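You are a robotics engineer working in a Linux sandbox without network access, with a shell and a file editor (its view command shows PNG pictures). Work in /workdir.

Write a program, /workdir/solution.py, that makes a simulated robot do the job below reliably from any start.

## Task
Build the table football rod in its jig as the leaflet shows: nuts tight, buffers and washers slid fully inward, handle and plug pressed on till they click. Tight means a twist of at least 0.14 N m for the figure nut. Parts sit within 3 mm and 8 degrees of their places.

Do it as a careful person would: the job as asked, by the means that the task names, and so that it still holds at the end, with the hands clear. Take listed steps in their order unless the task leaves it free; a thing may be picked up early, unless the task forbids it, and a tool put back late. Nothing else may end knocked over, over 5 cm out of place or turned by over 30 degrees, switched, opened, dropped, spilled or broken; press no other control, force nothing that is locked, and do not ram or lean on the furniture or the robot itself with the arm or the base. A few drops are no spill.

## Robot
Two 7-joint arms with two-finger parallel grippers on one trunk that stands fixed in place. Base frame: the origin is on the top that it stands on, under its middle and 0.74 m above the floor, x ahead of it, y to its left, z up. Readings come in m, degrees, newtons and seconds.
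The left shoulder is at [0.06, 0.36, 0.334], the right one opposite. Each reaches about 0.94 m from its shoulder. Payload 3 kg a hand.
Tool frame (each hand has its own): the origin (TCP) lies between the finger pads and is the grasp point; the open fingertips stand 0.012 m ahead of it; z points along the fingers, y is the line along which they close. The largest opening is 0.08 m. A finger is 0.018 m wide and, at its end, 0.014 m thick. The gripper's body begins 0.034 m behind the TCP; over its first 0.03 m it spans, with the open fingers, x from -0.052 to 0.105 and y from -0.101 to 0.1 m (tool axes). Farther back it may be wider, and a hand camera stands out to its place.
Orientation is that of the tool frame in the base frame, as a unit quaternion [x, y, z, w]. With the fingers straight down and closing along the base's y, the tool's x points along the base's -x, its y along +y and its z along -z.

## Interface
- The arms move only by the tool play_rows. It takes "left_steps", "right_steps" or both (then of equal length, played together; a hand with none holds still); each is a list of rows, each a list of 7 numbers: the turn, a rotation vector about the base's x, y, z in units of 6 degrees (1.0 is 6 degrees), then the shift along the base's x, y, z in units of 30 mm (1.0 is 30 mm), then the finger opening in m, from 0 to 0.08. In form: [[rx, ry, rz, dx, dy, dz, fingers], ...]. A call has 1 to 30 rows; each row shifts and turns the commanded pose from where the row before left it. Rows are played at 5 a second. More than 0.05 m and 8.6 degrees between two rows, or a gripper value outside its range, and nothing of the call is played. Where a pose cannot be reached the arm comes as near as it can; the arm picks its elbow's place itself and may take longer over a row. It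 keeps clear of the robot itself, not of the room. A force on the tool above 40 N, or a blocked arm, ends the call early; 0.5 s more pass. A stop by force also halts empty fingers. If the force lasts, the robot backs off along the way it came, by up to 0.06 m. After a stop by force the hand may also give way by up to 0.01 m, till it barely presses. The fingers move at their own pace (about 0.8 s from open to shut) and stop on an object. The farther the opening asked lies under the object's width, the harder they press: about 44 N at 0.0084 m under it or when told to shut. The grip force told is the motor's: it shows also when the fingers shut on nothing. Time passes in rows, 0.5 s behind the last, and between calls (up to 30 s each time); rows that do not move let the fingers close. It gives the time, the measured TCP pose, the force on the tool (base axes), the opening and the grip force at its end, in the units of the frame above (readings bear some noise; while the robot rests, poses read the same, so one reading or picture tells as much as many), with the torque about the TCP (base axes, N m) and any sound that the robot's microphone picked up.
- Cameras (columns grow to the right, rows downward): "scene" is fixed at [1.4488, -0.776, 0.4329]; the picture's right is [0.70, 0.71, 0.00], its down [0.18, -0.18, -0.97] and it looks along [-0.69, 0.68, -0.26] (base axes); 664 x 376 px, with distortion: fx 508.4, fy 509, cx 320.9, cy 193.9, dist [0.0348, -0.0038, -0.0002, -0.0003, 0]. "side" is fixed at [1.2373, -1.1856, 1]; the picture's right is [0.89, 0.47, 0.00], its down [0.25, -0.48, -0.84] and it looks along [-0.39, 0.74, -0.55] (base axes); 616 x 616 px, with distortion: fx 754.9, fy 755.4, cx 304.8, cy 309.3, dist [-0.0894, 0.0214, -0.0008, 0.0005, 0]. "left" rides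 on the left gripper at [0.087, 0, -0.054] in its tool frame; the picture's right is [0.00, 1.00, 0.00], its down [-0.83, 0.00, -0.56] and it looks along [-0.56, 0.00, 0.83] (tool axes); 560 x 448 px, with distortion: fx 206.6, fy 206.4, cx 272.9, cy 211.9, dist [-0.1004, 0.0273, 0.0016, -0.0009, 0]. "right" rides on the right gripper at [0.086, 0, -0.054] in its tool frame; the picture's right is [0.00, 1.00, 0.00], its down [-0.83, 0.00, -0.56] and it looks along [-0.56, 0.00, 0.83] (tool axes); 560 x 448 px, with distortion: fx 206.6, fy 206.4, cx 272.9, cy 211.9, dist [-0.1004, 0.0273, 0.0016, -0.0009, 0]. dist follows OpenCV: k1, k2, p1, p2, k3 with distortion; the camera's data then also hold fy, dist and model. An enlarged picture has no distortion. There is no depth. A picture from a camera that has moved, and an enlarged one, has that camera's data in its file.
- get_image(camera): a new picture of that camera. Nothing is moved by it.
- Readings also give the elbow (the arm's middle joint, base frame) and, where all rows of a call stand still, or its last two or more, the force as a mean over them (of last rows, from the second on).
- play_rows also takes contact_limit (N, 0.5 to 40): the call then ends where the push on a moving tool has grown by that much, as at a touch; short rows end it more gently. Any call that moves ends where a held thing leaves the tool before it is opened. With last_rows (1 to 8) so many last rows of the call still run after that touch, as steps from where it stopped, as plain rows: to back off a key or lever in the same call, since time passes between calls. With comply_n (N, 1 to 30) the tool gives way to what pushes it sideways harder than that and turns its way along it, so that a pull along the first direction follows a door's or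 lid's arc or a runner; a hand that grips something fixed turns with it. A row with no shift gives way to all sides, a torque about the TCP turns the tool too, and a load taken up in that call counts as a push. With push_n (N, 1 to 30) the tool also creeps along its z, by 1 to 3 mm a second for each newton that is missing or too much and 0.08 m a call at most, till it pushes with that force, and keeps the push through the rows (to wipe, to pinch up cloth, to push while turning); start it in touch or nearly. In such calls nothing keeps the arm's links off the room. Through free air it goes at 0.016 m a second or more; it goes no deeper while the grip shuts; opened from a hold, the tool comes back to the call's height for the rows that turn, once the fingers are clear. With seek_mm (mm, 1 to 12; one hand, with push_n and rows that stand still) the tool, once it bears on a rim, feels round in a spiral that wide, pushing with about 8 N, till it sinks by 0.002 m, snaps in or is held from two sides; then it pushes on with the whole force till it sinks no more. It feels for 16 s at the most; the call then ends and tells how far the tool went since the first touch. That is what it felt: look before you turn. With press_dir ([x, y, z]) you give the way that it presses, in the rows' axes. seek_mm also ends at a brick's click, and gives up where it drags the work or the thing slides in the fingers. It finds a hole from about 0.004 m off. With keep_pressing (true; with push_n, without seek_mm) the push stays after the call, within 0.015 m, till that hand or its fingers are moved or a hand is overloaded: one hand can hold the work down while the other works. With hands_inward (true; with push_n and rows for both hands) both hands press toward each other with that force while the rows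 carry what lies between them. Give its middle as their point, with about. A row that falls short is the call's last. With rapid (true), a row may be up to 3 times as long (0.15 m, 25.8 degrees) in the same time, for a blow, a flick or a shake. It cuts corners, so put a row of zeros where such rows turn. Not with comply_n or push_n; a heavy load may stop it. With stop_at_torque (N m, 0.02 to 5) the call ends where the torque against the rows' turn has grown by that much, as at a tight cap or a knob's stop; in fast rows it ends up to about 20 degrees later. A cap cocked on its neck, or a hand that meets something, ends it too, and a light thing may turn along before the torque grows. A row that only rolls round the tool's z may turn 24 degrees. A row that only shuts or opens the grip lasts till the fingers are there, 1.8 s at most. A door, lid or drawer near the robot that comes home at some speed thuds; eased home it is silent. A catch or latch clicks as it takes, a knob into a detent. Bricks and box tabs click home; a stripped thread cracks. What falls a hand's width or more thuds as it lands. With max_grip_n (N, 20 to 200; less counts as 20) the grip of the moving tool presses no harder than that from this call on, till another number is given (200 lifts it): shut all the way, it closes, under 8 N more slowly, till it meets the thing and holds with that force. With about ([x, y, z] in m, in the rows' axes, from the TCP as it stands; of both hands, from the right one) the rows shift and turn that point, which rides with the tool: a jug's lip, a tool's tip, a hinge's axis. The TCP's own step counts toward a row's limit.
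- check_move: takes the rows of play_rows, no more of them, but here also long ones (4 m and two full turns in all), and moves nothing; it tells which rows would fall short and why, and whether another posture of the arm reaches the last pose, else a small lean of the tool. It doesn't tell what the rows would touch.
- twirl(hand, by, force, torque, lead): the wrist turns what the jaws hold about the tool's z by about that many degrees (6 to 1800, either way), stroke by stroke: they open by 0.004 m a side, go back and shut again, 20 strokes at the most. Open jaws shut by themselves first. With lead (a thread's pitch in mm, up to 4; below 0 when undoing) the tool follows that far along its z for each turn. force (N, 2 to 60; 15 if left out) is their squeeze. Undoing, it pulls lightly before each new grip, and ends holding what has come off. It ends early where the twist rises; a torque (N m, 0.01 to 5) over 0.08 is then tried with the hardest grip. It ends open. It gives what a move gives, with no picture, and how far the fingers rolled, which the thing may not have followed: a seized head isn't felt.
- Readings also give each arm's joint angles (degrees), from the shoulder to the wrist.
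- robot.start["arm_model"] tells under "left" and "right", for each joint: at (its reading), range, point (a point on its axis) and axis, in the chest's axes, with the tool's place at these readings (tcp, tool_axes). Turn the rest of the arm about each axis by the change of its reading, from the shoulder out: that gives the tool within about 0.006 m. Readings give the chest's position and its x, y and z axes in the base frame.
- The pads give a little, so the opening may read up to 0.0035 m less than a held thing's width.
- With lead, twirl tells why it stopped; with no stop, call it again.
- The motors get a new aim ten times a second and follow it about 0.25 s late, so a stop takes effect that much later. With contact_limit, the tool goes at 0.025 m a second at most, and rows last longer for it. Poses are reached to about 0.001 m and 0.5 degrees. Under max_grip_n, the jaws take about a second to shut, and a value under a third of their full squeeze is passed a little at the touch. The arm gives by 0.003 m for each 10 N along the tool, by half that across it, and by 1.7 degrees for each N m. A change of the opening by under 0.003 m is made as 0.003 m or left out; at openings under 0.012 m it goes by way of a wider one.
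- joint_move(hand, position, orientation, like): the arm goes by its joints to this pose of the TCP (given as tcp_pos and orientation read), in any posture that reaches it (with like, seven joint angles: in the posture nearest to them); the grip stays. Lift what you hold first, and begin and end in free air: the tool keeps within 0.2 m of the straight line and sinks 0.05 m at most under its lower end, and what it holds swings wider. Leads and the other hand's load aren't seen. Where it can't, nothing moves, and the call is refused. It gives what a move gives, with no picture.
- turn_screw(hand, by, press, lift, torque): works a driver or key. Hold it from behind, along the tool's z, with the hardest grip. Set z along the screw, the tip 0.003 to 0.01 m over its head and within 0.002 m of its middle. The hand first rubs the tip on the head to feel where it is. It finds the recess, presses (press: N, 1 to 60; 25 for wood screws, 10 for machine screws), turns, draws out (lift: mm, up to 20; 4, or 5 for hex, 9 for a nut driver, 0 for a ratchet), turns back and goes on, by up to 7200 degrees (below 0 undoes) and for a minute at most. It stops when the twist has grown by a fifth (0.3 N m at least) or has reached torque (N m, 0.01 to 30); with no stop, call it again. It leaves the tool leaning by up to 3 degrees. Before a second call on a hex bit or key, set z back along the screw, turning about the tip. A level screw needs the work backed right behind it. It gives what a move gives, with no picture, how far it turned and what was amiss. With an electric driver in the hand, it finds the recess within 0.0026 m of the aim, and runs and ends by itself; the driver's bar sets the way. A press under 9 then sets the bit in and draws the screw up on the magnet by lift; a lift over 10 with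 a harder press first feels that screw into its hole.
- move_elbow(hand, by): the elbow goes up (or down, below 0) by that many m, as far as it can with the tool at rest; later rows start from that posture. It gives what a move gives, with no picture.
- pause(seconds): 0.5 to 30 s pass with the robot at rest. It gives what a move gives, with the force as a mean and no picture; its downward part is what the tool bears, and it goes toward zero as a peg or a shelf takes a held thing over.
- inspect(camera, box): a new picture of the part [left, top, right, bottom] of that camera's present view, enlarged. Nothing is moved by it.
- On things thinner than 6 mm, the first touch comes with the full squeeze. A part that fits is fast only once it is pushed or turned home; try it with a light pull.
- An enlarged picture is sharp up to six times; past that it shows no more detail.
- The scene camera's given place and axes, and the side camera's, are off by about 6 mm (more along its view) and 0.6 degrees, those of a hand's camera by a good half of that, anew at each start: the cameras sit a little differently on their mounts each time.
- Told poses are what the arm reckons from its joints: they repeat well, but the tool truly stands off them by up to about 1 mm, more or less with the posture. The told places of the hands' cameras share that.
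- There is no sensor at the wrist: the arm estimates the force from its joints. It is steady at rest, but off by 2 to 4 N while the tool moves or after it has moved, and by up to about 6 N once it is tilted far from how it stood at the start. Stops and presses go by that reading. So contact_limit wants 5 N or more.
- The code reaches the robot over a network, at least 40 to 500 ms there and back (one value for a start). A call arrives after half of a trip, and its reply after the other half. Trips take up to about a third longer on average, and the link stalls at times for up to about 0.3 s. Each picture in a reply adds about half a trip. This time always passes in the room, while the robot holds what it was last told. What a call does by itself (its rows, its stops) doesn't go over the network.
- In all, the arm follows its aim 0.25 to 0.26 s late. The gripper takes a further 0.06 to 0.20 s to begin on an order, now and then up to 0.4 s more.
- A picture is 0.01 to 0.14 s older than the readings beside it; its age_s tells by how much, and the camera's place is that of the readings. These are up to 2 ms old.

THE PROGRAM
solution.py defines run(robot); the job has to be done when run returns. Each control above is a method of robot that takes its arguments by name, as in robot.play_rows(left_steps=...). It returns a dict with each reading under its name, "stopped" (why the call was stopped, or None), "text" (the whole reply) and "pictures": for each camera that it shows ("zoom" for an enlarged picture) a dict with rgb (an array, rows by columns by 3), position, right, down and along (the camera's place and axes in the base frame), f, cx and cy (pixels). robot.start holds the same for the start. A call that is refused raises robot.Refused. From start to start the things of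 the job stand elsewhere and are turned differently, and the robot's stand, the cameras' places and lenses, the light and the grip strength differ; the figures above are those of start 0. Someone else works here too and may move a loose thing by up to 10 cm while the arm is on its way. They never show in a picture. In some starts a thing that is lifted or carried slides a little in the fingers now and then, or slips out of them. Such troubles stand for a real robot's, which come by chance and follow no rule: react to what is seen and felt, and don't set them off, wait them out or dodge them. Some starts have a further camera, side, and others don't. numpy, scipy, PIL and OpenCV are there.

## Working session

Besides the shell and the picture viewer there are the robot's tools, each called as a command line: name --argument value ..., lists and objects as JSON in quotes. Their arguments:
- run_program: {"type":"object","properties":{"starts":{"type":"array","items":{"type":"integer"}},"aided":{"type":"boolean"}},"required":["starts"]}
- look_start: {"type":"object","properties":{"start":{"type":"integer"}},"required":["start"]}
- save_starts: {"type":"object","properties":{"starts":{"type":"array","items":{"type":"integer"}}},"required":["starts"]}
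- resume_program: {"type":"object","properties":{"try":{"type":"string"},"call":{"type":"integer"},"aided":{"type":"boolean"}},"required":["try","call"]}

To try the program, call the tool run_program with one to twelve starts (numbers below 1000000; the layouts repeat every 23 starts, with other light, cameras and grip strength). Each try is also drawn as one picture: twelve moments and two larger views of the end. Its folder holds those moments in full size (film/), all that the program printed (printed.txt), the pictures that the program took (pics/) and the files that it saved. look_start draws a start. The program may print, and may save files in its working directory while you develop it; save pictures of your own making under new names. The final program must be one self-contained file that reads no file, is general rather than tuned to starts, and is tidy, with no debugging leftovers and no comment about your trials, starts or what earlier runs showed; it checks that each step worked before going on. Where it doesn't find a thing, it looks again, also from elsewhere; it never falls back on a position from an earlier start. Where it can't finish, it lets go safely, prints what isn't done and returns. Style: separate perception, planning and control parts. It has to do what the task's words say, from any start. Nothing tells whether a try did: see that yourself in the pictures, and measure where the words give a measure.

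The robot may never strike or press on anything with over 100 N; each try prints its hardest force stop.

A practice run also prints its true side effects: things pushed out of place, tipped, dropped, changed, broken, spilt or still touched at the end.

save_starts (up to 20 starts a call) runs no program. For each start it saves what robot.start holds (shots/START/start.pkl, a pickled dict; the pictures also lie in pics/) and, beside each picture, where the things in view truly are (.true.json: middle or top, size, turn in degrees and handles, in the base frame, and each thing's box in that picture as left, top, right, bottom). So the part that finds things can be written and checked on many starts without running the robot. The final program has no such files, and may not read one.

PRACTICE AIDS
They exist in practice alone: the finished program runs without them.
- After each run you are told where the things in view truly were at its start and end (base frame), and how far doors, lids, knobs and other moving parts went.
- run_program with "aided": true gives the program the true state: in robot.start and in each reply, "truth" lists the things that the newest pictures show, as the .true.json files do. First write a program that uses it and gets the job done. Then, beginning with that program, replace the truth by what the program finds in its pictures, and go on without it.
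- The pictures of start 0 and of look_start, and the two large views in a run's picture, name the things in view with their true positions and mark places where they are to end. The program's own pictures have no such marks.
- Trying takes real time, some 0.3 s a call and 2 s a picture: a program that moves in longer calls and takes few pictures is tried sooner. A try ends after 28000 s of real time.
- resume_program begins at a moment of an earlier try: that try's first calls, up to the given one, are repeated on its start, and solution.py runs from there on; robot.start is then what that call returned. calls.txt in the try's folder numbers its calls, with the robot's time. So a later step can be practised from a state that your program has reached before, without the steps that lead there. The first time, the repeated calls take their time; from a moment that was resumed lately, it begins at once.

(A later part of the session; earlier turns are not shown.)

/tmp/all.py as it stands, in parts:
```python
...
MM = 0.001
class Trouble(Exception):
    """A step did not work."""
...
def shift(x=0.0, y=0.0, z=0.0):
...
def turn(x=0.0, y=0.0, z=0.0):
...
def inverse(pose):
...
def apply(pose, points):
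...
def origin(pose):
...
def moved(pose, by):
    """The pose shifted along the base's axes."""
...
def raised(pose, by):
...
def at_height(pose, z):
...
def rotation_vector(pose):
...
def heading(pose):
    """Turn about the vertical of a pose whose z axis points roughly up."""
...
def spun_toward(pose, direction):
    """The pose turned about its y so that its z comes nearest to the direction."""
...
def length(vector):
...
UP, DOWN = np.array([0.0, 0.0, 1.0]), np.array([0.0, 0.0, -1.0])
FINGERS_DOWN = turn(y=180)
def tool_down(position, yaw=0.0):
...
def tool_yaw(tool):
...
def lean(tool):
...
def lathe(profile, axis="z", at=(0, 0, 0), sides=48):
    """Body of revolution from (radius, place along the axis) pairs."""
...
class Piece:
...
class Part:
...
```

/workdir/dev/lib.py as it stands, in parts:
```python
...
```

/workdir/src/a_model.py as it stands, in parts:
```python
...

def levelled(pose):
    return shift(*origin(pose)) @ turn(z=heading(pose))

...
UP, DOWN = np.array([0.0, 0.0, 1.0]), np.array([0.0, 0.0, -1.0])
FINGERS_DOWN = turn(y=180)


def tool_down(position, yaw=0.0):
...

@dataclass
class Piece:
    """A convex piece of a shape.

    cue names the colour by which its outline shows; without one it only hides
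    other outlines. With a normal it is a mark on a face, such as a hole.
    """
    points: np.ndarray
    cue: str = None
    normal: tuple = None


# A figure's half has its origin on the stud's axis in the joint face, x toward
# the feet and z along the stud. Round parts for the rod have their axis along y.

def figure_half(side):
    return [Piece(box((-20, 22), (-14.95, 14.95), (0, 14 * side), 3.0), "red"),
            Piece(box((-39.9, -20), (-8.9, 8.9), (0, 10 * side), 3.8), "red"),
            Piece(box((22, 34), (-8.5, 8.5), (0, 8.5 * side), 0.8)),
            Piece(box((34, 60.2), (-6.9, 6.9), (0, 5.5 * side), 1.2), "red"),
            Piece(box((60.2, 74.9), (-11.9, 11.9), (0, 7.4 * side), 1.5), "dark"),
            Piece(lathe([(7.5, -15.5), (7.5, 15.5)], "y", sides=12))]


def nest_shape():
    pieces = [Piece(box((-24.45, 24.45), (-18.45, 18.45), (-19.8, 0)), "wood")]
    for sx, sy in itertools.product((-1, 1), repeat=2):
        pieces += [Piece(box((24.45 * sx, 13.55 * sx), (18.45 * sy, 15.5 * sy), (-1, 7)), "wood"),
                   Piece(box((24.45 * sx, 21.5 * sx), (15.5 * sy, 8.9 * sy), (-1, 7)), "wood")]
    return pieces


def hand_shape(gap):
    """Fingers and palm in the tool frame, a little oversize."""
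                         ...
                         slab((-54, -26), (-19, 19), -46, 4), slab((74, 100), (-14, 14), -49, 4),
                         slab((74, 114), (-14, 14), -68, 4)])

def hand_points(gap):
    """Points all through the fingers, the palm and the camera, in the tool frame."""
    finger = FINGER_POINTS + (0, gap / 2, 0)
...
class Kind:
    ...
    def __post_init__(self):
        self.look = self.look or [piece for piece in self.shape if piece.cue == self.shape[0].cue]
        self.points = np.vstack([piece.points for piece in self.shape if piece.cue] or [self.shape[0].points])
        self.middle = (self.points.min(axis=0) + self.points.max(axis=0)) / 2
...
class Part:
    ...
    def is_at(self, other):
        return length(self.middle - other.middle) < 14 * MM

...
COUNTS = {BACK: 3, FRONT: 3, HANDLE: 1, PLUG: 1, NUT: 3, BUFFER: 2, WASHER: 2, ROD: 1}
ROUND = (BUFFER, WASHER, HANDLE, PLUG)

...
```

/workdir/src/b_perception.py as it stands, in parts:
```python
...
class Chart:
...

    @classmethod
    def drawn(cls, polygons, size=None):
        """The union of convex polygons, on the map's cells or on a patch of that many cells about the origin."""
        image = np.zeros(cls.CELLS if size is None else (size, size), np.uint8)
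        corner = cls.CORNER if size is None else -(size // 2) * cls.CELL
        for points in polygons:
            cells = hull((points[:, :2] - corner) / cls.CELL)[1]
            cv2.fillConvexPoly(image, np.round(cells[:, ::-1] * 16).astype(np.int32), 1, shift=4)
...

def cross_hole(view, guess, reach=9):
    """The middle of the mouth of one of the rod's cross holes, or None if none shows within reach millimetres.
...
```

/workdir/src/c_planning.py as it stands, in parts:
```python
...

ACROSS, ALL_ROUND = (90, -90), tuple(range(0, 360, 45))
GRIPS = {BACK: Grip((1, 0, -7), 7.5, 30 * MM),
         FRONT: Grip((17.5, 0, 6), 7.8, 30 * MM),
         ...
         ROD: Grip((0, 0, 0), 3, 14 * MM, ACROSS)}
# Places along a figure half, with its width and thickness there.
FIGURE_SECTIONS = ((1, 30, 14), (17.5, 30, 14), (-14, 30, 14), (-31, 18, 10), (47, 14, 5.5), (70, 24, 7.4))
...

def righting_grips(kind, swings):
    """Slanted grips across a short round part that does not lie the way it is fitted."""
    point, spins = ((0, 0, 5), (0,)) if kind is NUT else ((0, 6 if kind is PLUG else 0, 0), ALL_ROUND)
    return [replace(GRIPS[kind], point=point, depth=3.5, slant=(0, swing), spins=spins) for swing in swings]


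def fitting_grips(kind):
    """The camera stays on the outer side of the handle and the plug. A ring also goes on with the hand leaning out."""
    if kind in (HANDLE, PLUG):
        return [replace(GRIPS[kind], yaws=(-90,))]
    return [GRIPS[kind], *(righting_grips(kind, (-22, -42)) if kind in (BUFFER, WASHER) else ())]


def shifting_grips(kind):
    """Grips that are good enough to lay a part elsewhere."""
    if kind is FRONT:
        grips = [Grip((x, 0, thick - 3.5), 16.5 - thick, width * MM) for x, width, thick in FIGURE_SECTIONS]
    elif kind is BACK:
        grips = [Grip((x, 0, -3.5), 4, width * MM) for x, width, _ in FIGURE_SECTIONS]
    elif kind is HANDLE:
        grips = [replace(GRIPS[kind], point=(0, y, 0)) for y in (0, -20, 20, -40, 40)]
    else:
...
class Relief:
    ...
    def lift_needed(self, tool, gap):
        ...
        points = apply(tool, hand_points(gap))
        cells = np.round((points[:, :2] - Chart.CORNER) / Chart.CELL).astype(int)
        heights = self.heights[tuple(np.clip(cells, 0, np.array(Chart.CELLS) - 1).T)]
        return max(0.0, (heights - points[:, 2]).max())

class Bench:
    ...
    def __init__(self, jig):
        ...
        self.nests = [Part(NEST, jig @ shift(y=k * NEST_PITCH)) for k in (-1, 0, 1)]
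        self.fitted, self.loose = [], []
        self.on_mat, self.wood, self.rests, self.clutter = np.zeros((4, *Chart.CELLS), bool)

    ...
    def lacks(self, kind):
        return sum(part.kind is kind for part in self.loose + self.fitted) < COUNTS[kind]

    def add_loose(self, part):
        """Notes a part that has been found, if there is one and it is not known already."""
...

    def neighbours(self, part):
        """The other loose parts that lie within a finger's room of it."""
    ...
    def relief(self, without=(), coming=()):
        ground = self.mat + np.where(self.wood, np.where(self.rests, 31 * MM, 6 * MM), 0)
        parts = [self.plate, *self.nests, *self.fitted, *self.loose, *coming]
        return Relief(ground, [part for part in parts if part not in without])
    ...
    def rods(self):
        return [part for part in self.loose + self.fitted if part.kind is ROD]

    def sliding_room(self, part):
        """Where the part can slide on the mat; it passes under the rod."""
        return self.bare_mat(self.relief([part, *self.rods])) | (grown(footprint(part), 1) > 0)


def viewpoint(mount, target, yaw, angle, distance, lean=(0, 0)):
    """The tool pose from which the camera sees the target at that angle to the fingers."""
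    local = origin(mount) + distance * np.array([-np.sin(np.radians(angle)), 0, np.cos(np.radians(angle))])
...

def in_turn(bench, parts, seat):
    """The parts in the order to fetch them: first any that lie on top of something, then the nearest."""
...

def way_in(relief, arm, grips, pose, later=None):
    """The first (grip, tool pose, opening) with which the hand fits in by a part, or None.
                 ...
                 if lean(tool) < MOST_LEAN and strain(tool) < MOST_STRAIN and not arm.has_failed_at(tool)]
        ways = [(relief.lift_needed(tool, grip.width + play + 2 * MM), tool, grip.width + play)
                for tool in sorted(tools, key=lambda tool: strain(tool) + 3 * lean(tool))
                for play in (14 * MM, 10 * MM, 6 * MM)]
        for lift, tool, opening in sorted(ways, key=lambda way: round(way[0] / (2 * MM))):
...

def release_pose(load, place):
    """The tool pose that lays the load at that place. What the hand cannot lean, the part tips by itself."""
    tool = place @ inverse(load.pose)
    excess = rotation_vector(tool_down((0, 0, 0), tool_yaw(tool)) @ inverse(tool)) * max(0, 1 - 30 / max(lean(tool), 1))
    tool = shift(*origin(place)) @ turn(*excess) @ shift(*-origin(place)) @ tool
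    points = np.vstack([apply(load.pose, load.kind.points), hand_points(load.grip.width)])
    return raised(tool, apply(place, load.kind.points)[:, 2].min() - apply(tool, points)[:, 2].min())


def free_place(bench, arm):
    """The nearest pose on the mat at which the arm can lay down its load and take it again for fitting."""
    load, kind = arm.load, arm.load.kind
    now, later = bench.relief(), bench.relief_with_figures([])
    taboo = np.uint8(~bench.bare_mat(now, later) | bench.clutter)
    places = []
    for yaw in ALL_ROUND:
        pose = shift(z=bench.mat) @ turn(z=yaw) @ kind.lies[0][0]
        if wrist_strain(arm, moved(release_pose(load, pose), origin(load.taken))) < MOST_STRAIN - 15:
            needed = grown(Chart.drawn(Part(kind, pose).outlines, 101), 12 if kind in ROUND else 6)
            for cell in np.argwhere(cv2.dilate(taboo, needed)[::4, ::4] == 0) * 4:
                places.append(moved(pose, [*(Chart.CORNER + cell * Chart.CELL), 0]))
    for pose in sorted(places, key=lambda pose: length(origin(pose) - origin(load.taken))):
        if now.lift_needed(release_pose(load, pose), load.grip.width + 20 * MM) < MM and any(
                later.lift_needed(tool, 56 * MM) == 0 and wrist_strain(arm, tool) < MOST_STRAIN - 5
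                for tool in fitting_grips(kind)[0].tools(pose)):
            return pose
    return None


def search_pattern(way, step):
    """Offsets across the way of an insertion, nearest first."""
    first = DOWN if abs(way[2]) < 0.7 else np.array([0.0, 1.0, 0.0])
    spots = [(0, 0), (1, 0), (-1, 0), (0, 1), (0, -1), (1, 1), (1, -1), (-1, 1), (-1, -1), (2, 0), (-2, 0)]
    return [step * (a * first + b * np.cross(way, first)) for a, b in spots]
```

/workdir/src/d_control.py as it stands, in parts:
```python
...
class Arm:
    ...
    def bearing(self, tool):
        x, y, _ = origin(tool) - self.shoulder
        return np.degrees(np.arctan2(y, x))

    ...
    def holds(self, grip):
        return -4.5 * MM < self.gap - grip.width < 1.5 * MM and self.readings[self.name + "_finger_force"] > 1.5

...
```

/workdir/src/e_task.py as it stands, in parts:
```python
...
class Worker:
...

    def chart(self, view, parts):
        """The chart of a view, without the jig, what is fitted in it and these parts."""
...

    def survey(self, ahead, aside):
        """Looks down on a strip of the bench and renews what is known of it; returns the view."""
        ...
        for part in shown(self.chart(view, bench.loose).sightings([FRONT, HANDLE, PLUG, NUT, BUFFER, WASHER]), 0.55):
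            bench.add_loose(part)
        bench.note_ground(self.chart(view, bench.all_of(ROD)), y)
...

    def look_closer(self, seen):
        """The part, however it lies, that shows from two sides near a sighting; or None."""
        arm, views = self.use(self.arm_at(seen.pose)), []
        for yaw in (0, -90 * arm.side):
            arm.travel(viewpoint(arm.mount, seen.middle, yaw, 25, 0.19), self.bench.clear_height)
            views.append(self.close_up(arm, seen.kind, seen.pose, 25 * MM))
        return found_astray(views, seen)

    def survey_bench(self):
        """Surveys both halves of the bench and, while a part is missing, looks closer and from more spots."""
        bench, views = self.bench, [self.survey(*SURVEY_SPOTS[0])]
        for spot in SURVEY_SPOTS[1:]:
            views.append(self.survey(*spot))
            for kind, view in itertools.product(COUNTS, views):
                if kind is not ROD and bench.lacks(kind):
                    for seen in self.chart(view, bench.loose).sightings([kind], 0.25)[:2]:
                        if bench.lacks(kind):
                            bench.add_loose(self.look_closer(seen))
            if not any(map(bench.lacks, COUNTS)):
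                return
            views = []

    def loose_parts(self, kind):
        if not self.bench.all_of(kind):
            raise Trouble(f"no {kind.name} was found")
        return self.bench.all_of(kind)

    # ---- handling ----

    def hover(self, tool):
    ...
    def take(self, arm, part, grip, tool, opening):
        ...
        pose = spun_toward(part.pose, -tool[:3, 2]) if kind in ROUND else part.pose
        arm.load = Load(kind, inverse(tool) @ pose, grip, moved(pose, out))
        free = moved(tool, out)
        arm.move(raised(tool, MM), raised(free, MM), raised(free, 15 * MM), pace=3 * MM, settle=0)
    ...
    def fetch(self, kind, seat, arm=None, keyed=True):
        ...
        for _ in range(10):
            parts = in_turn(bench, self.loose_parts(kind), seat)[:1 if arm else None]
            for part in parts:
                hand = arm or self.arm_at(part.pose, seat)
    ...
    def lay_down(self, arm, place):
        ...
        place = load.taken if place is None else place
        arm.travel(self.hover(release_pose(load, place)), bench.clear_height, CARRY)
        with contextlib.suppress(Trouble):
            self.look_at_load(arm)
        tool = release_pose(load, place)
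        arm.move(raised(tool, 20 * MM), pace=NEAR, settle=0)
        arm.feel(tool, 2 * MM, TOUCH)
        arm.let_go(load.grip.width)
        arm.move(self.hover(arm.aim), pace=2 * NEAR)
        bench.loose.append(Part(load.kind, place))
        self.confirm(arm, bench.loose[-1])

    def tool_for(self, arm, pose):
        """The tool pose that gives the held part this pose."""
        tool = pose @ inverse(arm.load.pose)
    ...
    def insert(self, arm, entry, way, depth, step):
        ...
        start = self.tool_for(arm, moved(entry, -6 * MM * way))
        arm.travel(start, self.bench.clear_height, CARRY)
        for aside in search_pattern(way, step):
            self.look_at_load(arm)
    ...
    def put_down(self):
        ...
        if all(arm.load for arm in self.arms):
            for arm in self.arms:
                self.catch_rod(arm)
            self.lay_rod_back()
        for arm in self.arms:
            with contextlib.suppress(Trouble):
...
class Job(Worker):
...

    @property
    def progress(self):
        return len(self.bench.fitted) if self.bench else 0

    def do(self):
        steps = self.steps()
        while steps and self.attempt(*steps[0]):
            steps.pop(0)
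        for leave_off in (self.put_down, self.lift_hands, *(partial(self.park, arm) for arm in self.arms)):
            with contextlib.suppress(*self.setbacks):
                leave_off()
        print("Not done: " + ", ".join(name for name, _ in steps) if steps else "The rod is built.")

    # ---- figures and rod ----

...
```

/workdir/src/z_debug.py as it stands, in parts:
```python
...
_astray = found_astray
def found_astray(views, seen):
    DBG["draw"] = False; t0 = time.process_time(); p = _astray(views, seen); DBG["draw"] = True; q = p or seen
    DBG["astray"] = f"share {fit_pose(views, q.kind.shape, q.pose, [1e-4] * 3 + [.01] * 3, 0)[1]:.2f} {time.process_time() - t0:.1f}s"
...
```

View /workdir/m.png

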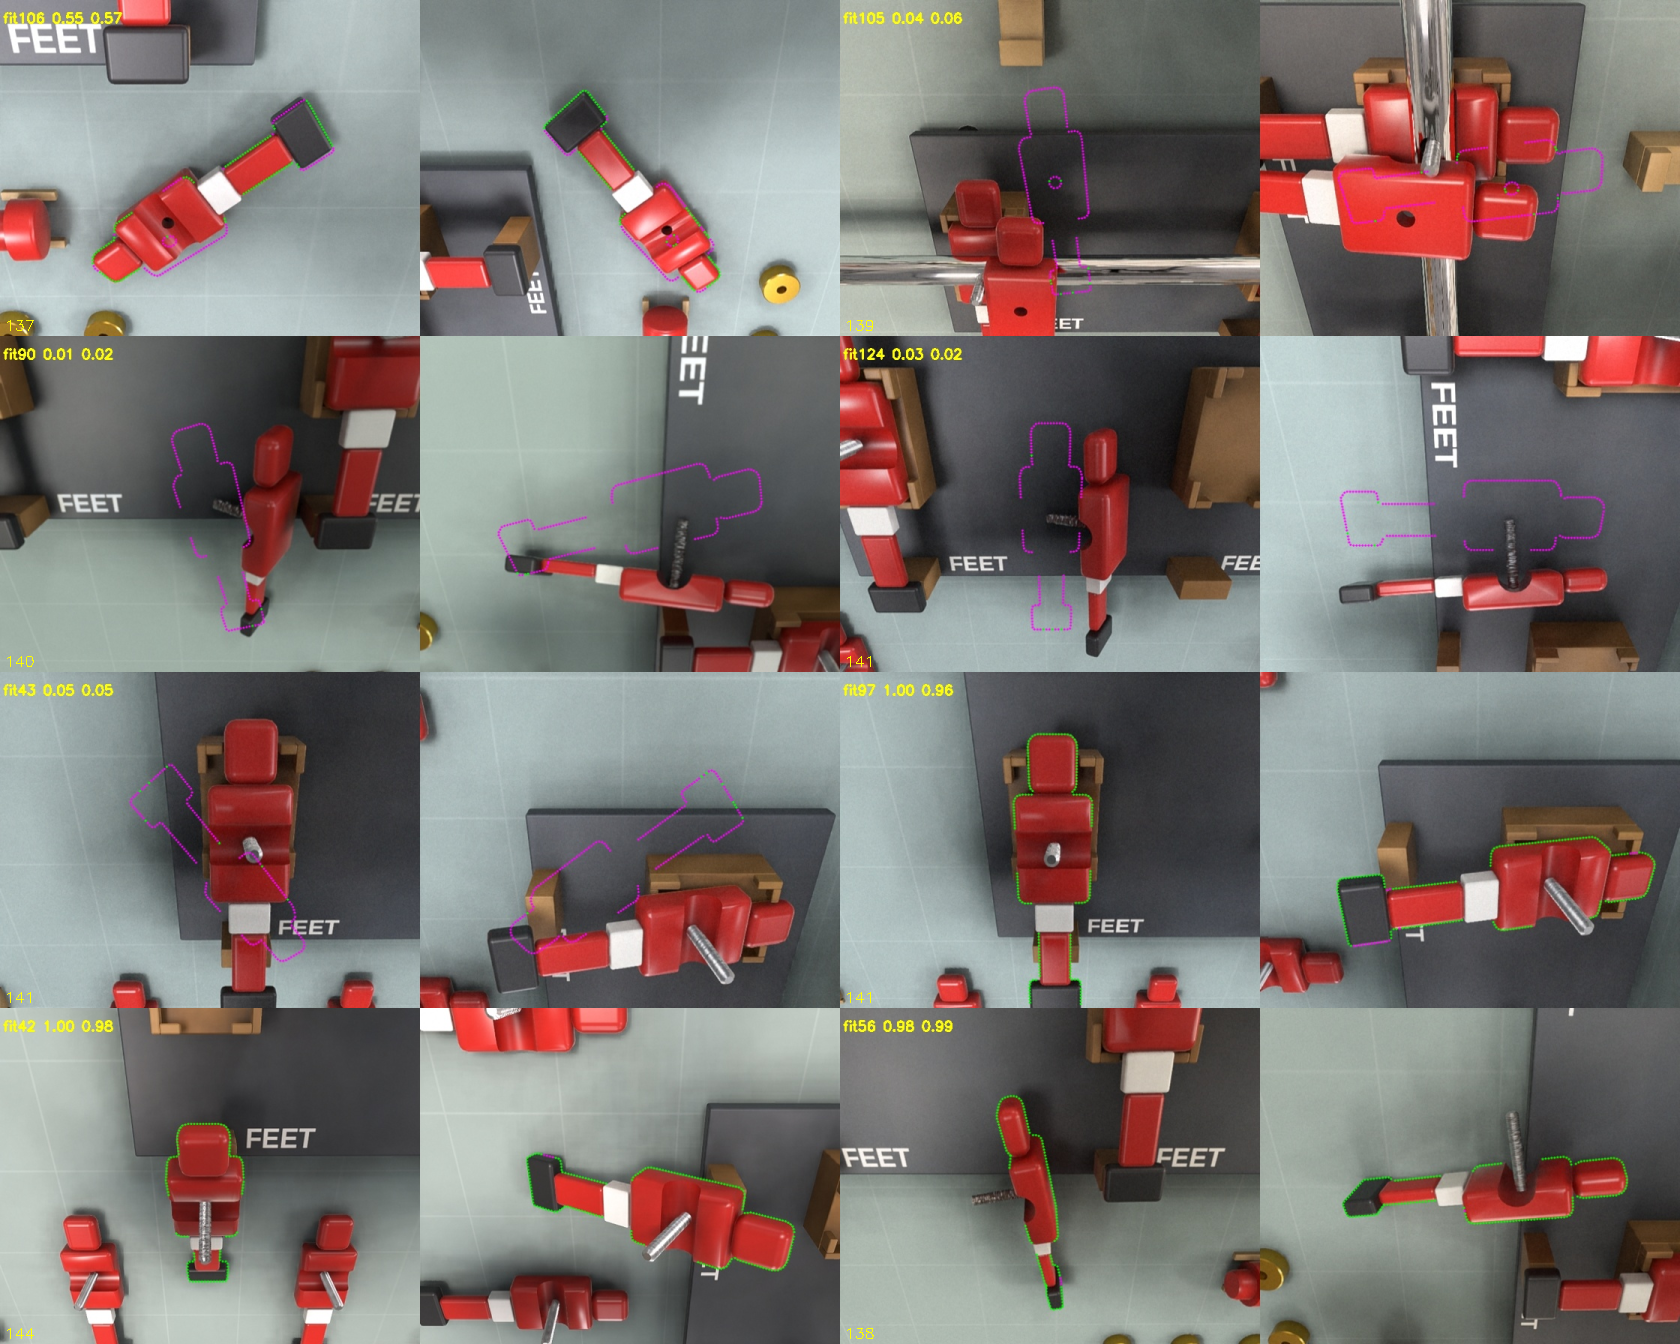

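```bash
cd /workdir && cp -r src bak/src_046 && cat > /tmp/e1.py <<'E'
import sys; sys.path.insert(0,'/workdir')
from sub import *
sub(A,'''def levelled(pose):''','''def bearing(vector):
    return np.degrees(np.arctan2(vector[1], vector[0]))


def levelled(pose):''')
sub(A,'''        self.look = self.look or [piece for piece in self.shape if piece.cue == self.shape[0].cue]
''','''        self.cue, self.core = self.shape[0].cue, self.shape[0].points.mean(axis=0)
        self.look = self.look or [piece for piece in self.shape if piece.cue == self.cue]
''')
sub(A,'''        return length(self.middle - other.middle) < 14 * MM''','''        return length(apply(self.pose, self.kind.core) - apply(other.pose, other.kind.core)) < 11 * MM''')
sub(A,'''ROUND = (BUFFER, WASHER, HANDLE, PLUG)''','''HALVES, ROUND = (BACK, FRONT), (BUFFER, WASHER, HANDLE, PLUG)''')
sub(A,'''FINGERS_DOWN = turn(y=180)
''','''FINGERS_DOWN = turn(y=180)
ACROSS, ALL_ROUND = (90, -90), tuple(range(0, 360, 45))
''')
sub(C,'''ACROSS, ALL_ROUND = (90, -90), tuple(range(0, 360, 45))
''','')
between(B,'def found_astray(','def cross_hole(','''def attitudes(seen):
    """Rough ways in which a part may be turned. Of a long one the sighting tells the line along which it lies."""
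    along = bearing(seen.pose[:, 0])
    if seen.kind in HALVES:
        angles = (along, along + 180), (0, 22, -22), ALL_ROUND
    elif seen.kind.is_long:
        angles = (along,), (0,), (0, 22, -22)
    else:
        angles = ALL_ROUND, (0,), (0, 35, -35, 65, -65, 90, -90)
    return [turn(z=z) @ turn(y=y) @ turn(x=x) for z, y, x in itertools.product(*angles)]


def found_astray(views, seen, heights, known):
    """The part, other than the known ones, that close-ups from several sides show near a sighting; or None.

    It may be turned any way and lie at about any of the heights.
    """
    kind, centred = seen.kind, shift(*-seen.kind.middle)
    shape = [Piece(piece.points - kind.middle, piece.cue, piece.normal) for piece in kind.shape]
    fit = partial(fit_pose, views, shape, spread=[12 * MM] * 3 + [12.0] * 3)

    def best(fits):
        new = [each for each in fits if not any(map(Part(kind, each[0] @ centred).is_at, known))]
        return sorted(new, key=lambda each: -each[1])

    fits = best(fit(shift(*seen.middle[:2], height) @ attitude, search=35 * MM, reaches=(24, 12, 6))
                for height in heights for attitude in attitudes(seen))
    pose, share = (best(fit(pose, search=0) for pose, _ in fits[:8]) or [(seen.pose, 0)])[0]
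    pose = (spun_toward(pose, UP) if kind in ROUND else pose) @ centred
    as_seen, share_as_seen = fit_pose(views, [*kind.shape, *kind.stand], seen.pose, lying_spread(kind))
    if share_as_seen > share - 0.1:
        pose, share = as_seen, share_as_seen
    return right_way_round(views[0], Part(kind, pose, studied=True)) if share > 0.5 else None


''')
sub(Z,'''def found_astray(views, seen):
    DBG["draw"] = False; t0 = time.process_time(); p = _astray(views, seen);''','''def found_astray(views, seen, *a):
    DBG["draw"] = False; t0 = time.process_time(); p = _astray(views, seen, *a);''')
E
cat sub.py; python3 /tmp/e1.py
cat > dev/astray_t.py <<'E'
import sys,re; sys.path.insert(0,'/workdir/dev')
from lib import *
from multiprocessing import Pool
os.chdir('/tmp')
jig=shift(.456,-.005,.0412); b=Bench(jig)
def case(c):
    s,l,nb,nf=c
    m=re.match(r'\s+closer (.*?) \[(.*?)\] -> (.*) share.* v(\d+)',l); v=int(m[4]); p=np.array(m[2].split(),float)
    T=shift(*p[:3]*MM); T[:3,:3]=Rotation.from_euler('xyz',p[3:],degrees=True).as_matrix()
    views=[load_view(glob.glob(f'/workdir/runs/046_start{s}/v{k:03d}_*')[0]) for k in (v-1,v)]
    known=[Part(BACK,b.seat(k)) for k in range(nb)]+[Part(FRONT,b.seat(k)) for k in range(nf)]
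    DBG['f']=s*1000+v
    r=found_astray(views,Part(KINDS[m[1]],T),b.mat+np.array([10,32,54])*MM,known)
    return f"{s} v{v} {m[1][-5:]} {p[[0,1,5]].round()} was {' '.join(m[3].split())[:40]} now {r and p6(r.pose).round()} {DBG['astray']}"
C=[]
for s in (137,138,139,140,141,143,144):
    nb=nf=n=0
    for l in open(f'/workdir/runs/046_start{s}/log.txt'):
        m=re.match(r'== figure (back|front) (\d)',l)
        if m: nb,nf=(int(m[2])-1,0) if m[1]=='back' else (3,int(m[2])-1)
        if l.startswith('   closer figure') and n<int(sys.argv[1]): C.append((s,l,nb,nf)); n+=1
with Pool(2) as P:
    for r in P.imap(case,C): builtins.print(r)
E
OMP_NUM_THREADS=1 python3 dev/astray_t.py 7
```

```text
A,B,C,D,T,Z=['/workdir/src/'+n for n in('a_model.py','b_perception.py','c_planning.py','d_control.py','e_task.py','z_debug.py')]
def sub(f,a,b,n=1):
    s=open(f).read(); assert s.count(a)>=1,(f,a); assert n!=1 or s.count(a)==1,(s.count(a),a); open(f,'w').write(s.replace(a,b))
def between(f,a,b,new):
    s=open(f).read(); i=s.index(a); j=s.index(b,i+1); open(f,'w').write(s[:i]+new+s[j:])
137 v77  back [ 566. -141.   -1.] was [ 569.44 -140.78 25.73 -0.77 7.11 -0.31] now [ 569. -141.   26.   -1.    7.   -0.] share 0.93 10.1s
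137 v116 front [596. 145. 127.] was None now [595. 146.  23. 180.   0. 127.] share 0.90 10.5s
137 v139 front [597. 145. 127.] was [594.31 146. 15.17 13.79 -2.58 126.37] now [595. 146.  23. 180.   0. 127.] share 0.91 10.4s
137 v142 front [594. 146. 126.] was [594.32 146.04 15.17 13.79 -2.58 126.4 ] now [595. 146.  23. 180.   0. 127.] share 0.89 10.7s
137 v145 front [594. 146. 126.] was [594.4 146.06 15.17 13.79 -2.58 126.44] now [595. 146.  23. 180.   0. 127.] share 0.89 10.8s
137 v148 front [594. 146. 126.] was [594.41 146.03 15.17 13.79 -2.58 126.38] now [595. 146.  23. 180.   0. 127.] share 0.91 11.1s
137 v151 front [594. 146. 126.] was [594.43 145.96 15.18 13.79 -2.59 126.4 ] now [595. 146.  23. 180.   0. 127.] share 0.88 10.9s
138 v55 front [617. 182. 115.] was [643.67 194.72 9.4 0.35 -0.11 116.14] now [644. 195.   9.   0.  -0. 116.] share 0.92 10.9s
138 v77  back [535. -69.  22.] was None now [533. -52.  34.  91.  11.  11.] share 0.99 10.1s
138 v79  back [535. -38.   0.] was [533.34 -51.93 33.97 90.16 10.37 10.59] now [533. -52.  34.  90.  10.  11.] share 0.97 10.3s
139 v92  back [548. -51.  -4.] was [547.96 -53.72 31.97 0.25 11.51 0.63] now [548. -54.  32.   0.  12.   1.] share 0.97 10.2s
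139 v139 front [ 427. -123.    8.] was None now [ 463. -137.   61.    1.    5.   -2.] share 0.90 10.7s
139 v141 front [ 518. -135.  158.] was None now None share 0.05 10.8s
139 v171 front [ 416. -103.    8.] was None now None share 0.04 10.6s
139 v173 front [ 505. -117.  158.] was None now None share 0.05 10.9s
139 v197 front [ 493. -123.  172.] was None now [ 463. -138.   61.    0.    5.   -2.] share 0.90 10.9s
139 v208 front [ 455. -155.   -0.] was [ 455.14 -135.02 55.25 -1.56 -0.24 -1.87 now [ 455. -135.   55.   -2.   -0.   -2.] share 0.66 10.5s
140 v115  back [527. -61.  15.] was None now [523. -40.  35. 124.  13.   1.] share 0.97 10.9s
140 v117  back [490. -47. 128.] was None now None share 0.04 10.3s
140 v119  back [529. -25.  -8.] was None now [523. -40.  35. 123.  13.   1.] share 0.99 10.8s
140 v129  back [527. -41.   0.] was None now [523. -40.  35. 123.  13.   1.] share 0.98 10.5s
140 v155  back [523. -16. -15.] was None now [523. -40.  35. 123.  13.   1.] share 0.99 11.0s
140 v175  back [532. -56.  15.] was None now [523. -40.  35. 123.  13.   1.] share 0.98 10.6s
140 v177  back [495. -42. 142.] was None now None share 0.07 10.7s
141 v64  back [ 508. -151. -142.] was None now None share 0.03 10.8s
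141 v77  back [ 516. -196.  -38.] was None now None share 0.03 10.8s
141 v102  back [ 493. -131. -142.] was None now None share 0.05 10.5s
141 v126  back [ 512. -149. -172.] was [ 462.27 -155.02 58.95 -1.66 -12.86 0.13 now [ 462. -155.   59.   -2.  -13.    0.] share 0.96 10.6s
141 v157  back [492. -81.   0.] was None now [492. -62.  34. 119.  -0.   5.] share 0.72 10.4s
141 v159  back [494. -50.   0.] was None now [492. -62.  35. 119.  -0.   5.] share 1.00 10.6s
141 v170  back [494. -66.   0.] was None now [493. -62.  34. 119.  -0.   5.] share 0.99 10.4s
143 v68  back [478. -61.  15.] was [479.52 -43.92 35.79 -0.47 0.45 19.42] now [480. -44.  36.  -1.   0.  19.] share 0.96 10.9s
143 v76 front [521. 295. 104.] was None now None share 0.00 9.6s
144 v63  back [ 543. -153.    0.] was [ 543.07 -155.68 53.76 0.01 30.67 0.09] now [ 543. -156.   54.   -0.   31.    0.] share 0.98 10.7s
144 v91  back [492. -85.  -8.] was [490.09 -68.83 36.03 90.34 -0.15 -6.2 ] now [490. -69.  36.  90.  -0.  -6.] share 1.00 10.0s
```

```bash
cd /workdir && cat > dev/sight_t.py <<'E'
import sys,re; sys.path.insert(0,'/workdir/dev')
from lib import *
jig=shift(.456,-.005,.0412); b=Bench(jig)
# run, first view, kind, backs, fronts, rod, true x y yaw
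for s,v0,kind,nb,nf,rod,tr in ((139,120,FRONT,3,0,1,(463,-137,-2)),(140,95,BACK,2,0,0,(523,-40,1)),(141,45,BACK,0,0,0,(462,-155,0)),(141,140,BACK,2,0,0,(492,-62,5)),(138,60,BACK,2,0,0,(533,-52,11)),(143,48,BACK,1,0,0,(480,-44,19))):
    fs=[f for f in sorted(glob.glob(f'/workdir/runs/046_start{s}/v*_full.pkl')) if int(os.path.basename(f)[1:4])>=v0][:3]
    known=[Part(BACK,b.seat(k)) for k in range(nb)]+[Part(FRONT,b.seat(k)) for k in range(nf)]
    builtins.print(s,tr)
    for f in fs:
        v=load_view(f); out=[]
        for lev in (0,.025):
            ch=Chart(v,b.mat+lev,[p for k in known for p in k.outlines],b.plate.outlines[0])
            S=[p for p in ch.sightings([kind],.25) if length(p.middle[:2]-np.array(tr[:2])*MM)<.09][:2]
            out.append(str([(int(p.pose[0,3]*1e3),int(p.pose[1,3]*1e3),int(heading(p.pose))) for p in S]))
        builtins.print('   ',os.path.basename(f),' | '.join(out))
E
python3 dev/sight_t.py
```

```text
139 (463, -137, -2)
    v128_right_full.pkl [(463, -120, -7), (412, -131, -149)] | [(463, -128, -7), (410, -133, -165)]
    v142_left_full.pkl [] | []
    v149_left_full.pkl [] | []
140 (523, -40, 1)
    v095_left_full.pkl [(526, -60, 15), (489, -46, 127)] | [(522, -36, 15)]
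    v107_right_full.pkl [(526, -25, -7)] | [(522, -37, -7)]
    v120_left_full.pkl [(526, -41, 7), (492, -23, 127)] | [(522, -33, 0)]
141 (462, -155, 0)
    v054_right_full.pkl [(461, -151, 0), (512, -131, 97)] | [(461, -153, 0)]
    v065_left_full.pkl [(461, -179, -15), (424, -193, -127)] | [(461, -163, -7)]
    v078_left_full.pkl [] | []
141 (492, -62, 5)
    v148_right_full.pkl [(494, -49, 0)] | [(492, -61, 0)]
    v160_left_full.pkl [(494, -65, 0)] | [(492, -55, 0)]
    v171_left_full.pkl [] | []
138 (533, -52, 11)
    v069_right_full.pkl [(534, -37, 0), (504, -59, -120)] | [(530, -49, 7)]
    v080_left_full.pkl [(534, -68, 22), (498, -58, 135)] | [(530, -44, 22)]
    v092_right_full.pkl [(534, -37, 0), (504, -59, -120)] | [(530, -49, 7)]
143 (480, -44, 19)
    v058_right_full.pkl [(479, -37, 22), (443, -27, 135)] | [(479, -49, 22)]
    v077_left_full.pkl [(449, -34, 0), (477, -60, 22)] | [(453, -12, 0), (467, -40, 37)]
    v090_right_full.pkl [(479, -37, 22), (451, 15, 0)] | [(453, 0, 0), (479, -49, 22)]
```

```bash
cd /workdir && cat > /tmp/e2.py <<'E'
import sys; sys.path.insert(0,'/workdir')
from sub import *
sub(A,'''                         slab((74, 114), (-14, 14), -68, 4)])''','''                         slab((74, 114), (-14, 14), -68, 4), lathe([(145, -207)], sides=120)])''')
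sub(A,'"""Points all through the fingers, the palm and the camera, in the tool frame."""','"""Points all through the fingers, the palm and the camera and round the wrist, in the tool frame."""')
between(C,'@dataclass\nclass Grip:','GRIPS = {','''@dataclass
class Grip:
    """A way to hold a part that is so wide, with jaws that open by the squeeze less.

    The tool comes down the part's z at one of the yaws, till that point of the part lies so deep
    ahead of the TCP. The slant then turns it about its own x and y through the point, and one of
    the spins about the part's axes. To lay the part down, the hand may lean by the tipping angle.
    """
    point: tuple
    depth: float
    width: float
    yaws: tuple = (0, 180)
    squeeze: float = 10 * MM
    slant: tuple = (0, 0)
    spins: tuple = ((0, 0),)
    tipping: float = 30

    @property
    def slack(self):
        """By how much the part may be wider between jaws that close on it askew."""
        return 14 * MM * abs(np.sin(np.radians(self.slant[0])))

    def tools(self, pose):
        return [pose @ shift(*np.multiply(self.point, MM)) @ turn(*spin) @ turn(z=yaw) @ FINGERS_DOWN
                @ turn(*self.slant) @ shift(z=-self.depth * MM) for spin in self.spins for yaw in self.yaws]

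    def reaches(self, tool, pose):
        """Whether the point lies between the pads."""
        x, _, z = apply(inverse(tool) @ pose, np.multiply(self.point, MM))
        return abs(x) < FINGER_EDGE and z < 11.3 * MM


''')
sub(C,'''# Places along a figure half,''','''# A front that lies upside down is taken by its feet and swung over its head.
TURN_OVER = Grip((70, 0, 3.7), 3, 24 * MM, spins=((0, 138),), tipping=70)
BY_STUD = Grip((0, 0, 17), 0, 5 * MM, ALL_ROUND)
# Places along a figure half,''')
between(C,'def righting_grips(','def fitting_grips(','''def righting_grips(kind, swings):
    """Slanted grips across a short round part that does not lie the way it is fitted."""
    point, spins = ((0, 0, 5), (0,)) if kind is NUT else ((0, 6 if kind is PLUG else 0, 0), ALL_ROUND)
    return [replace(GRIPS[kind], point=point, depth=3.5, slant=(0, swing), spins=[(0, spin) for spin in spins])
            for swing in swings]


def half_grips(kind):
    """Grips across a figure half at each of its sections, from each of its four sides; the straightest first."""
    grips = []
    for (x, width, thick), roll in itertools.product(FIGURE_SECTIONS, (0, 90, -90, 180)):
        across, high = (thick, width) if roll % 180 else (width, thick)
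        point = (x, 0, np.sign(kind.core[2]) * thick / 2) + apply(turn(x=roll), (0, 0, max(high / 2 - 4, 0)))
        if abs(x) > 10 or not roll % 180:
            grips.append(Grip(point, 3, across * MM, spins=((roll, 0),)))
    grips += [BY_STUD] * (kind is BACK)
    return [replace(grip, slant=(askew, swing))
            for swing in (0, 22, -22) for askew in (0, 10, -10, 22, -22) for grip in grips]


''')
between(C,'''    if kind is FRONT:
        grips = [Grip((x, 0, thick''','''        grips = [replace(GRIPS[kind], point=(0, y, 0))''','''    if kind in HALVES:
        return [TURN_OVER] * (kind is FRONT) + half_grips(kind)
    if kind is HANDLE:
''')
sub(C,'''        cells = np.round((points[:, :2] - Chart.CORNER) / Chart.CELL).astype(int)
        heights = self.heights[tuple(np.clip(cells, 0, np.array(Chart.CELLS) - 1).T)]
        return max(0.0, (heights - points[:, 2]).max())''','''        return max(0.0, (self.heights[Chart.cells_of(points)] - points[:, 2]).max())''')
sub(B,'''    @classmethod
    def drawn(''','''    @classmethod
    def cells_of(cls, points):
        cells = np.round((points[..., :2] - cls.CORNER) / cls.CELL).astype(int)
        return tuple(np.clip(cells, 0, np.array(cls.CELLS) - 1).T)

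    @classmethod
    def drawn(''')
sub(C,'''        self.fitted, self.loose = [], []
''','''        self.fitted, self.loose, self.fallen = [], [], {}
''')
between(C,'    def add_loose(','    def neighbours(','''    @property
    def known(self):
        return self.loose + self.fitted

    def add_found(self, part):
        """Notes a part, if there is one and it is new. One that has stayed on the rod counts as put on."""
        if part and not any(map(part.is_at, self.known)):
            x, _, z = apply(inverse(self.seat(1)), part.middle)
            (self.fitted if part.kind in ROUND and np.hypot(x, z) < 4 * MM else self.loose).append(part)

    def lies_on_something(self, part):
        return part.middle[2] > self.mat + 15 * MM

''')
sub(C,'''sum(part.kind is kind for part in self.loose + self.fitted)''','''sum(part.kind is kind for part in self.known)''')
sub(C,'''[part for part in self.loose + self.fitted if part.kind is ROD]''','''[part for part in self.known if part.kind is ROD]''')
sub(C,'''        parts = [self.plate, *self.nests, *self.fitted, *self.loose, *coming]''','''        parts = [self.plate, *self.nests, *self.known, *coming]''')
between(C,'    def sliding_room(','def viewpoint(','''    def sliding_room(self, part):
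        """Where the part can slide on what it lies on; it passes under the rod."""
        lower = self.relief([part, *self.rods]).heights < np.vstack(part.outlines)[:, 2].min() + 2 * MM
        return self.on_mat & lower | (grown(footprint(part), 1) > 0)


''')
between(C,'def in_turn(','def way_in(','''def in_turn(bench, parts, side):
    """The parts in the order to fetch them: first any that lie on something, then from that side inward."""
    return sorted(parts, key=lambda part: (not bench.lies_on_something(part), -side * part.middle[1]))


''')
sub(C,'''        ways = [(relief.lift_needed(tool, grip.width + play + 2 * MM), tool, grip.width + play)
                for tool in sorted(tools, key=lambda tool: strain(tool) + 3 * lean(tool))
                for play in (14 * MM, 10 * MM, 6 * MM)]''','''        ways = [(relief.lift_needed(tool, opening + 2 * MM), tool, opening)
                for tool in sorted(tools, key=lambda tool: strain(tool) + 3 * lean(tool))
                for opening in grip.width + grip.slack + np.array([14, 10, 6]) * MM]''')
between(C,'def release_pose(','def search_pattern(','''def release_pose(load, place):
    """The tool pose that lays the load at that place. What the hand cannot lean, the part tips by itself."""
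    tool, points = place @ inverse(load.pose), np.vstack([piece.points for piece in load.kind.shape])
    share = max(0, 1 - load.grip.tipping / max(lean(tool), 1))
    excess = turn(*share * rotation_vector(tool_down((0, 0, 0), tool_yaw(tool)) @ inverse(tool)))
    pivot = apply(place, points[np.argmin(apply(excess @ place, points)[:, 2])])
    tool = shift(*pivot) @ excess @ shift(*-pivot) @ tool
    points = np.vstack([apply(load.pose, points), hand_points(load.grip.width + 10 * MM)])
    return raised(tool, apply(place, load.kind.points)[:, 2].min() - apply(tool, points)[:, 2].min())


def drawn_back(tool):
    """The tool pose after the hand has drawn back from a part, the way it leans; that tips the part over."""
    return moved(tool, (*(-30 * MM * tool[:2, 2]), 3 * MM))


def free_place(bench, arm):
    """The nearest pose on the mat at which the arm can lay down its load and take it again."""
    load, kind = arm.load, arm.load.kind
    lie, regrip = kind.lies[0][0], fitting_grips(kind)[0]
    if kind in HALVES and lean(load.pose) - load.grip.tipping > 100:
        lie, regrip = shift(z=HALF_THICKNESS) @ turn(x=180) @ lie, TURN_OVER
    now, later = bench.relief(), bench.relief_with_figures([])
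    taboo = np.uint8(~bench.bare_mat(now, later) | bench.clutter)

    def can_lay(tool):
        wrist_is_safe = lean(tool) < MOST_LEAN or bench.on_mat[Chart.cells_of(apply(tool, (0, 0, -0.25)))]
        return wrist_is_safe and all(now.lift_needed(each, load.grip.width + 20 * MM) < 4 * MM * np.sin(
            np.radians(lean(tool))) + MM for each in (tool, drawn_back(tool)))

    def can_take(tool):
        return later.lift_needed(raised(tool, 0.2 * MM * lean(tool)), 56 * MM) == 0 and wrist_strain(arm, tool) < MOST_STRAIN - 5

    places = []
    for yaw in ALL_ROUND:
        pose = shift(z=bench.mat) @ turn(z=yaw) @ lie
        tool = release_pose(load, pose)
        if wrist_strain(arm, moved(tool, (*origin(load.taken)[:2], 0))) < MOST_STRAIN - 15:
            needed = grown(Chart.drawn(Part(kind, pose).outlines, 101), 12 if kind in ROUND else 6)
            for cell in np.argwhere(cv2.dilate(taboo, needed)[::4, ::4] == 0) * 4:
                places.append([moved(each, [*(Chart.CORNER + cell * Chart.CELL), 0]) for each in (pose, tool)])
    for pose, tool in sorted(places, key=lambda place: length(origin(place[0]) - origin(load.taken))):
        if can_lay(tool) and any(map(can_take, regrip.tools(pose))):
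            return pose
    return None


''')
sub(D,'''        x, y, _ = origin(tool) - self.shoulder
        return np.degrees(np.arctan2(y, x))''','''        return bearing(origin(tool) - self.shoulder)''')
sub(D,'''        return -4.5 * MM < self.gap - grip.width < 1.5 * MM and self.readings[self.name + "_finger_force"] > 1.5''',
'''        squeezes = self.readings[self.name + "_finger_force"] > 1.5
        return squeezes and -4.5 * MM < self.gap - grip.width < 1.5 * MM + grip.slack''')
between(T,'    def chart(self, view, parts):','    def survey(self','''    def chart(self, view, parts, cue=None):
        """The chart of a view, without the jig, what is fitted in it and these parts.

        Red and brass are telling colours: in search of one of them, only what has that colour is left out.
        """
        bench = self.bench
        parts = [part for part in bench.nests + bench.fitted + parts
                 if cue not in ("red", "brass") or part.kind.cue == cue]
        return Chart(view, bench.mat, [points for part in parts for points in part.outlines], bench.plate.outlines[0])

''')
sub(T,'add_loose','add_found',3)
between(T,'    def look_closer(','    def loose_parts(','''    def look_closer(self, seen):
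        """The part, however it lies, that shows from two sides near a sighting; or None."""
        bench, arm, views = self.bench, self.use(self.arm_at(seen.pose)), []
        for yaw in (0, -90 * arm.side):
            arm.travel(viewpoint(arm.mount, seen.middle, yaw, 25, 0.2), bench.clear_height)
            views.append(self.close_up(arm, seen.kind, seen.pose, 38 * MM))
        return found_astray(views, seen, bench.mat + np.array([10, 32, 54]) * MM, bench.known)

    def clues(self, kind, views):
        """Where a missing part may be: at faint sightings in the views, and under where it left the hand."""
        for view in views:
            yield from self.chart(view, self.bench.loose, kind.cue).sightings([kind], 0.25)[:2]
        if kind in self.bench.fallen:
            yield Part(kind, at_height(self.bench.fallen[kind], self.bench.mat + 25 * MM))

    def survey_bench(self):
        """Surveys both halves of the bench and, while a part is missing, looks closer and from more spots."""
        bench, views = self.bench, [self.survey(*SURVEY_SPOTS[0])]
        for spot in SURVEY_SPOTS[1:]:
            views.append(self.survey(*spot))
            for kind in [kind for kind in COUNTS if kind is not ROD]:
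                clues = self.clues(kind, views)
                while bench.lacks(kind) and (seen := next(clues, None)):
                    bench.add_found(self.look_closer(seen))
            if not any(map(bench.lacks, COUNTS)):
                return
            views = []

''')
sub(T,'''        arm.load = Load(kind, inverse(tool) @ pose, grip, moved(pose, out))
''','''        arm.load, arm.heard = Load(kind, inverse(tool) @ pose, grip, moved(pose, out)), ""
''')
sub(T,'''            parts = in_turn(bench, self.loose_parts(kind), seat)[:1 if arm else None]
''','''            parts = in_turn(bench, self.loose_parts(kind), arm.side if arm else -1)
            parts = parts[:1] if arm or bench.lies_on_something(parts[0]) else parts
''')
between(T,'''        arm.travel(self.hover(release_pose(load, place))''','''        bench.loose.append(Part(load.kind, place))''','''        tool = release_pose(load, place)
        arm.travel(self.hover(tool), bench.clear_height + max(0, tool[2, 3] - bench.mat - 15 * MM), CARRY)
        with contextlib.suppress(Trouble):
            self.look_at_load(arm)
        tool = release_pose(load, place)
        arm.move(raised(tool, 20 * MM), pace=NEAR, settle=0)
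        arm.feel(tool, 2 * MM, TOUCH)
        arm.let_go(max(load.grip.width, arm.gap))
        arm.move(drawn_back(arm.aim), self.hover(drawn_back(arm.aim)), pace=NEAR)
''')
sub(T,'''        arm.travel(start, self.bench.clear_height, CARRY)
''','''        arm.travel(at_height(start, self.bench.clear_height), self.bench.clear_height, CARRY)
        if arm.feel(start, NEAR, 2.5 * TOUCH):
            raise Trouble(f"something lies in the way of the {arm.load.kind.name}")
''')
sub(T,'''        for arm in self.arms:
            arm.load = None
            if arm.aim[2, 3] < 0.12:''','''        for arm in self.arms:
            if arm.load:
                self.bench.fallen[arm.load.kind], arm.load = arm.pose @ arm.load.pose, None
            if arm.aim[2, 3] < 0.12:''')
E
python3 /tmp/e2.py && cat dev/p1.py && grep -n "add_loose" -r dev src | head
```

```text
from lib import *
import time
st=pickle.loads(zlib.decompress(base64.b64decode(open('/workdir/runs/016_start2/ck_survey.txt').read())))
LAY=pickle.load(open('/workdir/dev/lay.pkl','rb'))
class FA:
    def __init__(s,side): s.side=side; s.load=None; s.shoulder=np.array([.06,.36*side,.334])
    failures=[]; has_failed_at=Arm.has_failed_at; reaches=Arm.reaches; bearing=Arm.bearing; wrist_turn=Arm.wrist_turn
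    yaw=Arm.yaw
L,R=FA(1),FA(-1)
def arm_at(*poses): return L if sum(p[1,3] for p in poses)>0 else R
ims=[]
_wo=way_out
def way_out(*a):
    try: return _wo(*a)
    except Trouble: return None
C=np.array([apply(T,(.0175,0,0)) for l in LAY.values() for T in l]); print(C.min(0),C.max(0))
def gap(a,b):
    A=Chart.drawn(a);Bm=Chart.drawn(b); return cv2.distanceTransform(1-A,cv2.DIST_L2,5)[Bm>0].min()*2
fixed=[o for n,p in st['loose'] if n not in('figure front','rod') for o in Part(KINDS[n],p).outlines]+Part(PLATE,st['jig']).outlines
rest=[box((343,379),(270,290),(9,40))]
print('min gaps',[min(gap(Part(FRONT,T).outlines,o) for l in LAY.values() for T in l) for o in (fixed,rest)],min(gap(Part(FRONT,l[i]).outlines,Part(FRONT,l[i-1]).outlines) for l in LAY.values() for i in range(3)))
rng=np.random.default_rng(0); N=int(sys.argv[1]) if len(sys.argv)>1 else 0
for s in range(23,23+N):
    l=[]
    while len(l)<3:
        T=shift(rng.uniform(C[:,0].min()-.005,C[:,0].max()+.005),rng.uniform(C[:,1].min()-.005,C[:,1].max()+.005),.009)@turn(z=rng.uniform(0,360))@shift(-.0175); o=Part(FRONT,T).outlines
        if np.vstack(o)[:,0].max()<.70 and gap(o,fixed)>14 and gap(o,rest)>1 and all(gap(o,Part(FRONT,U).outlines)>20 for U in l): l.append(T)
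    LAY[s]=l
for s in LAY:
    b=Bench(st['jig']); b.on_mat,b.wood=st['on_mat'],st['wood']
    b.loose=[Part(KINDS[n],p) for n,p in st['loose'] if n not in('figure front',)]+[Part(FRONT,T) for T in LAY[s]]
    backs=b.all_of(BACK)
    for k in (0,1): b.loose.remove(backs[k]); b.fitted.append(Part(BACK,b.seat(k)))
    b.rests|=grown(Chart.drawn(b.all_of(ROD)[0].outlines),12)>0
    out=[];t0=time.time()
    def aside(parts):
        for p in parts:
            arm=arm_at(p.pose); w=way_in(b.relief([p]),arm,shifting_grips(p.kind),p.pose)
            if w:
                g,tool,_o=w; o=way_out(b,p,tool,g.width)
                if o is None: out.append('CAUGHT'); continue
                out.extend([f'out{(o[:2]*1e3).round()}'] if o.any() else []); b.loose.remove(p); arm.load=Load(p.kind,inverse(tool)@p.pose,g,p.pose)
                q=free_place(b,arm); out.append(f"move g{g.point[0]} s{g.slant[0]} z{(tool[2,3]-b.mat)*1e3:.0f} {p6(p.pose)[[0,1,5]].round()}->{None if q is None else p6(q)[[0,1,5]].round()}"); b.loose.append(Part(p.kind,q if q is not None else p.pose)); return True
    for _ in range(10):
        relief=b.relief_with_figures(b.all_of(FRONT,BACK))
        hind=[p for p in b.all_of(FRONT) if not way_in(relief,arm_at(p.pose),fitting_grips(FRONT),p.pose,b.seat(1))]
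        if not aside(hind): break
    out.append('|')
    b.loose=[p for p in b.loose if p.kind not in(ROD,BACK)]; b.fitted+=[Part(BACK,b.seat(2)),Part(ROD,b.seat(1)@BAND_FROM_MIDDLE_HOLE)]
    def fetch(k):
        for _ in range(5):
            parts=sorted(b.all_of(FRONT),key=lambda p:length(origin(p.pose)-origin(b.seat(k))))
            for p in parts:
                a=arm_at(p.pose,b.seat(k)); w=way_in(b.relief([p]),a,fitting_grips(FRONT),p.pose,b.seat(k))
                if w: o=way_out(b,p,w[1],.03); out.extend(['CAUGHT2'] if o is None else [f'out{(o[:2]*1e3).round()}'] if o.any() else []); b.loose.remove(p); b.fitted.append(Part(FRONT,b.seat(k))); out.append(f"{'RL'[a.side>0]}{(w[1][2,3]-b.mat)*1e3:.0f}"); return
            if not aside(parts) and not aside(b.neighbours(parts[0])): break
        out.append(f'NOFIT{k}')
    for k in range(3): fetch(k)
    print(s,f"{time.time()-t0:.1f}s",'; '.join(out))
```

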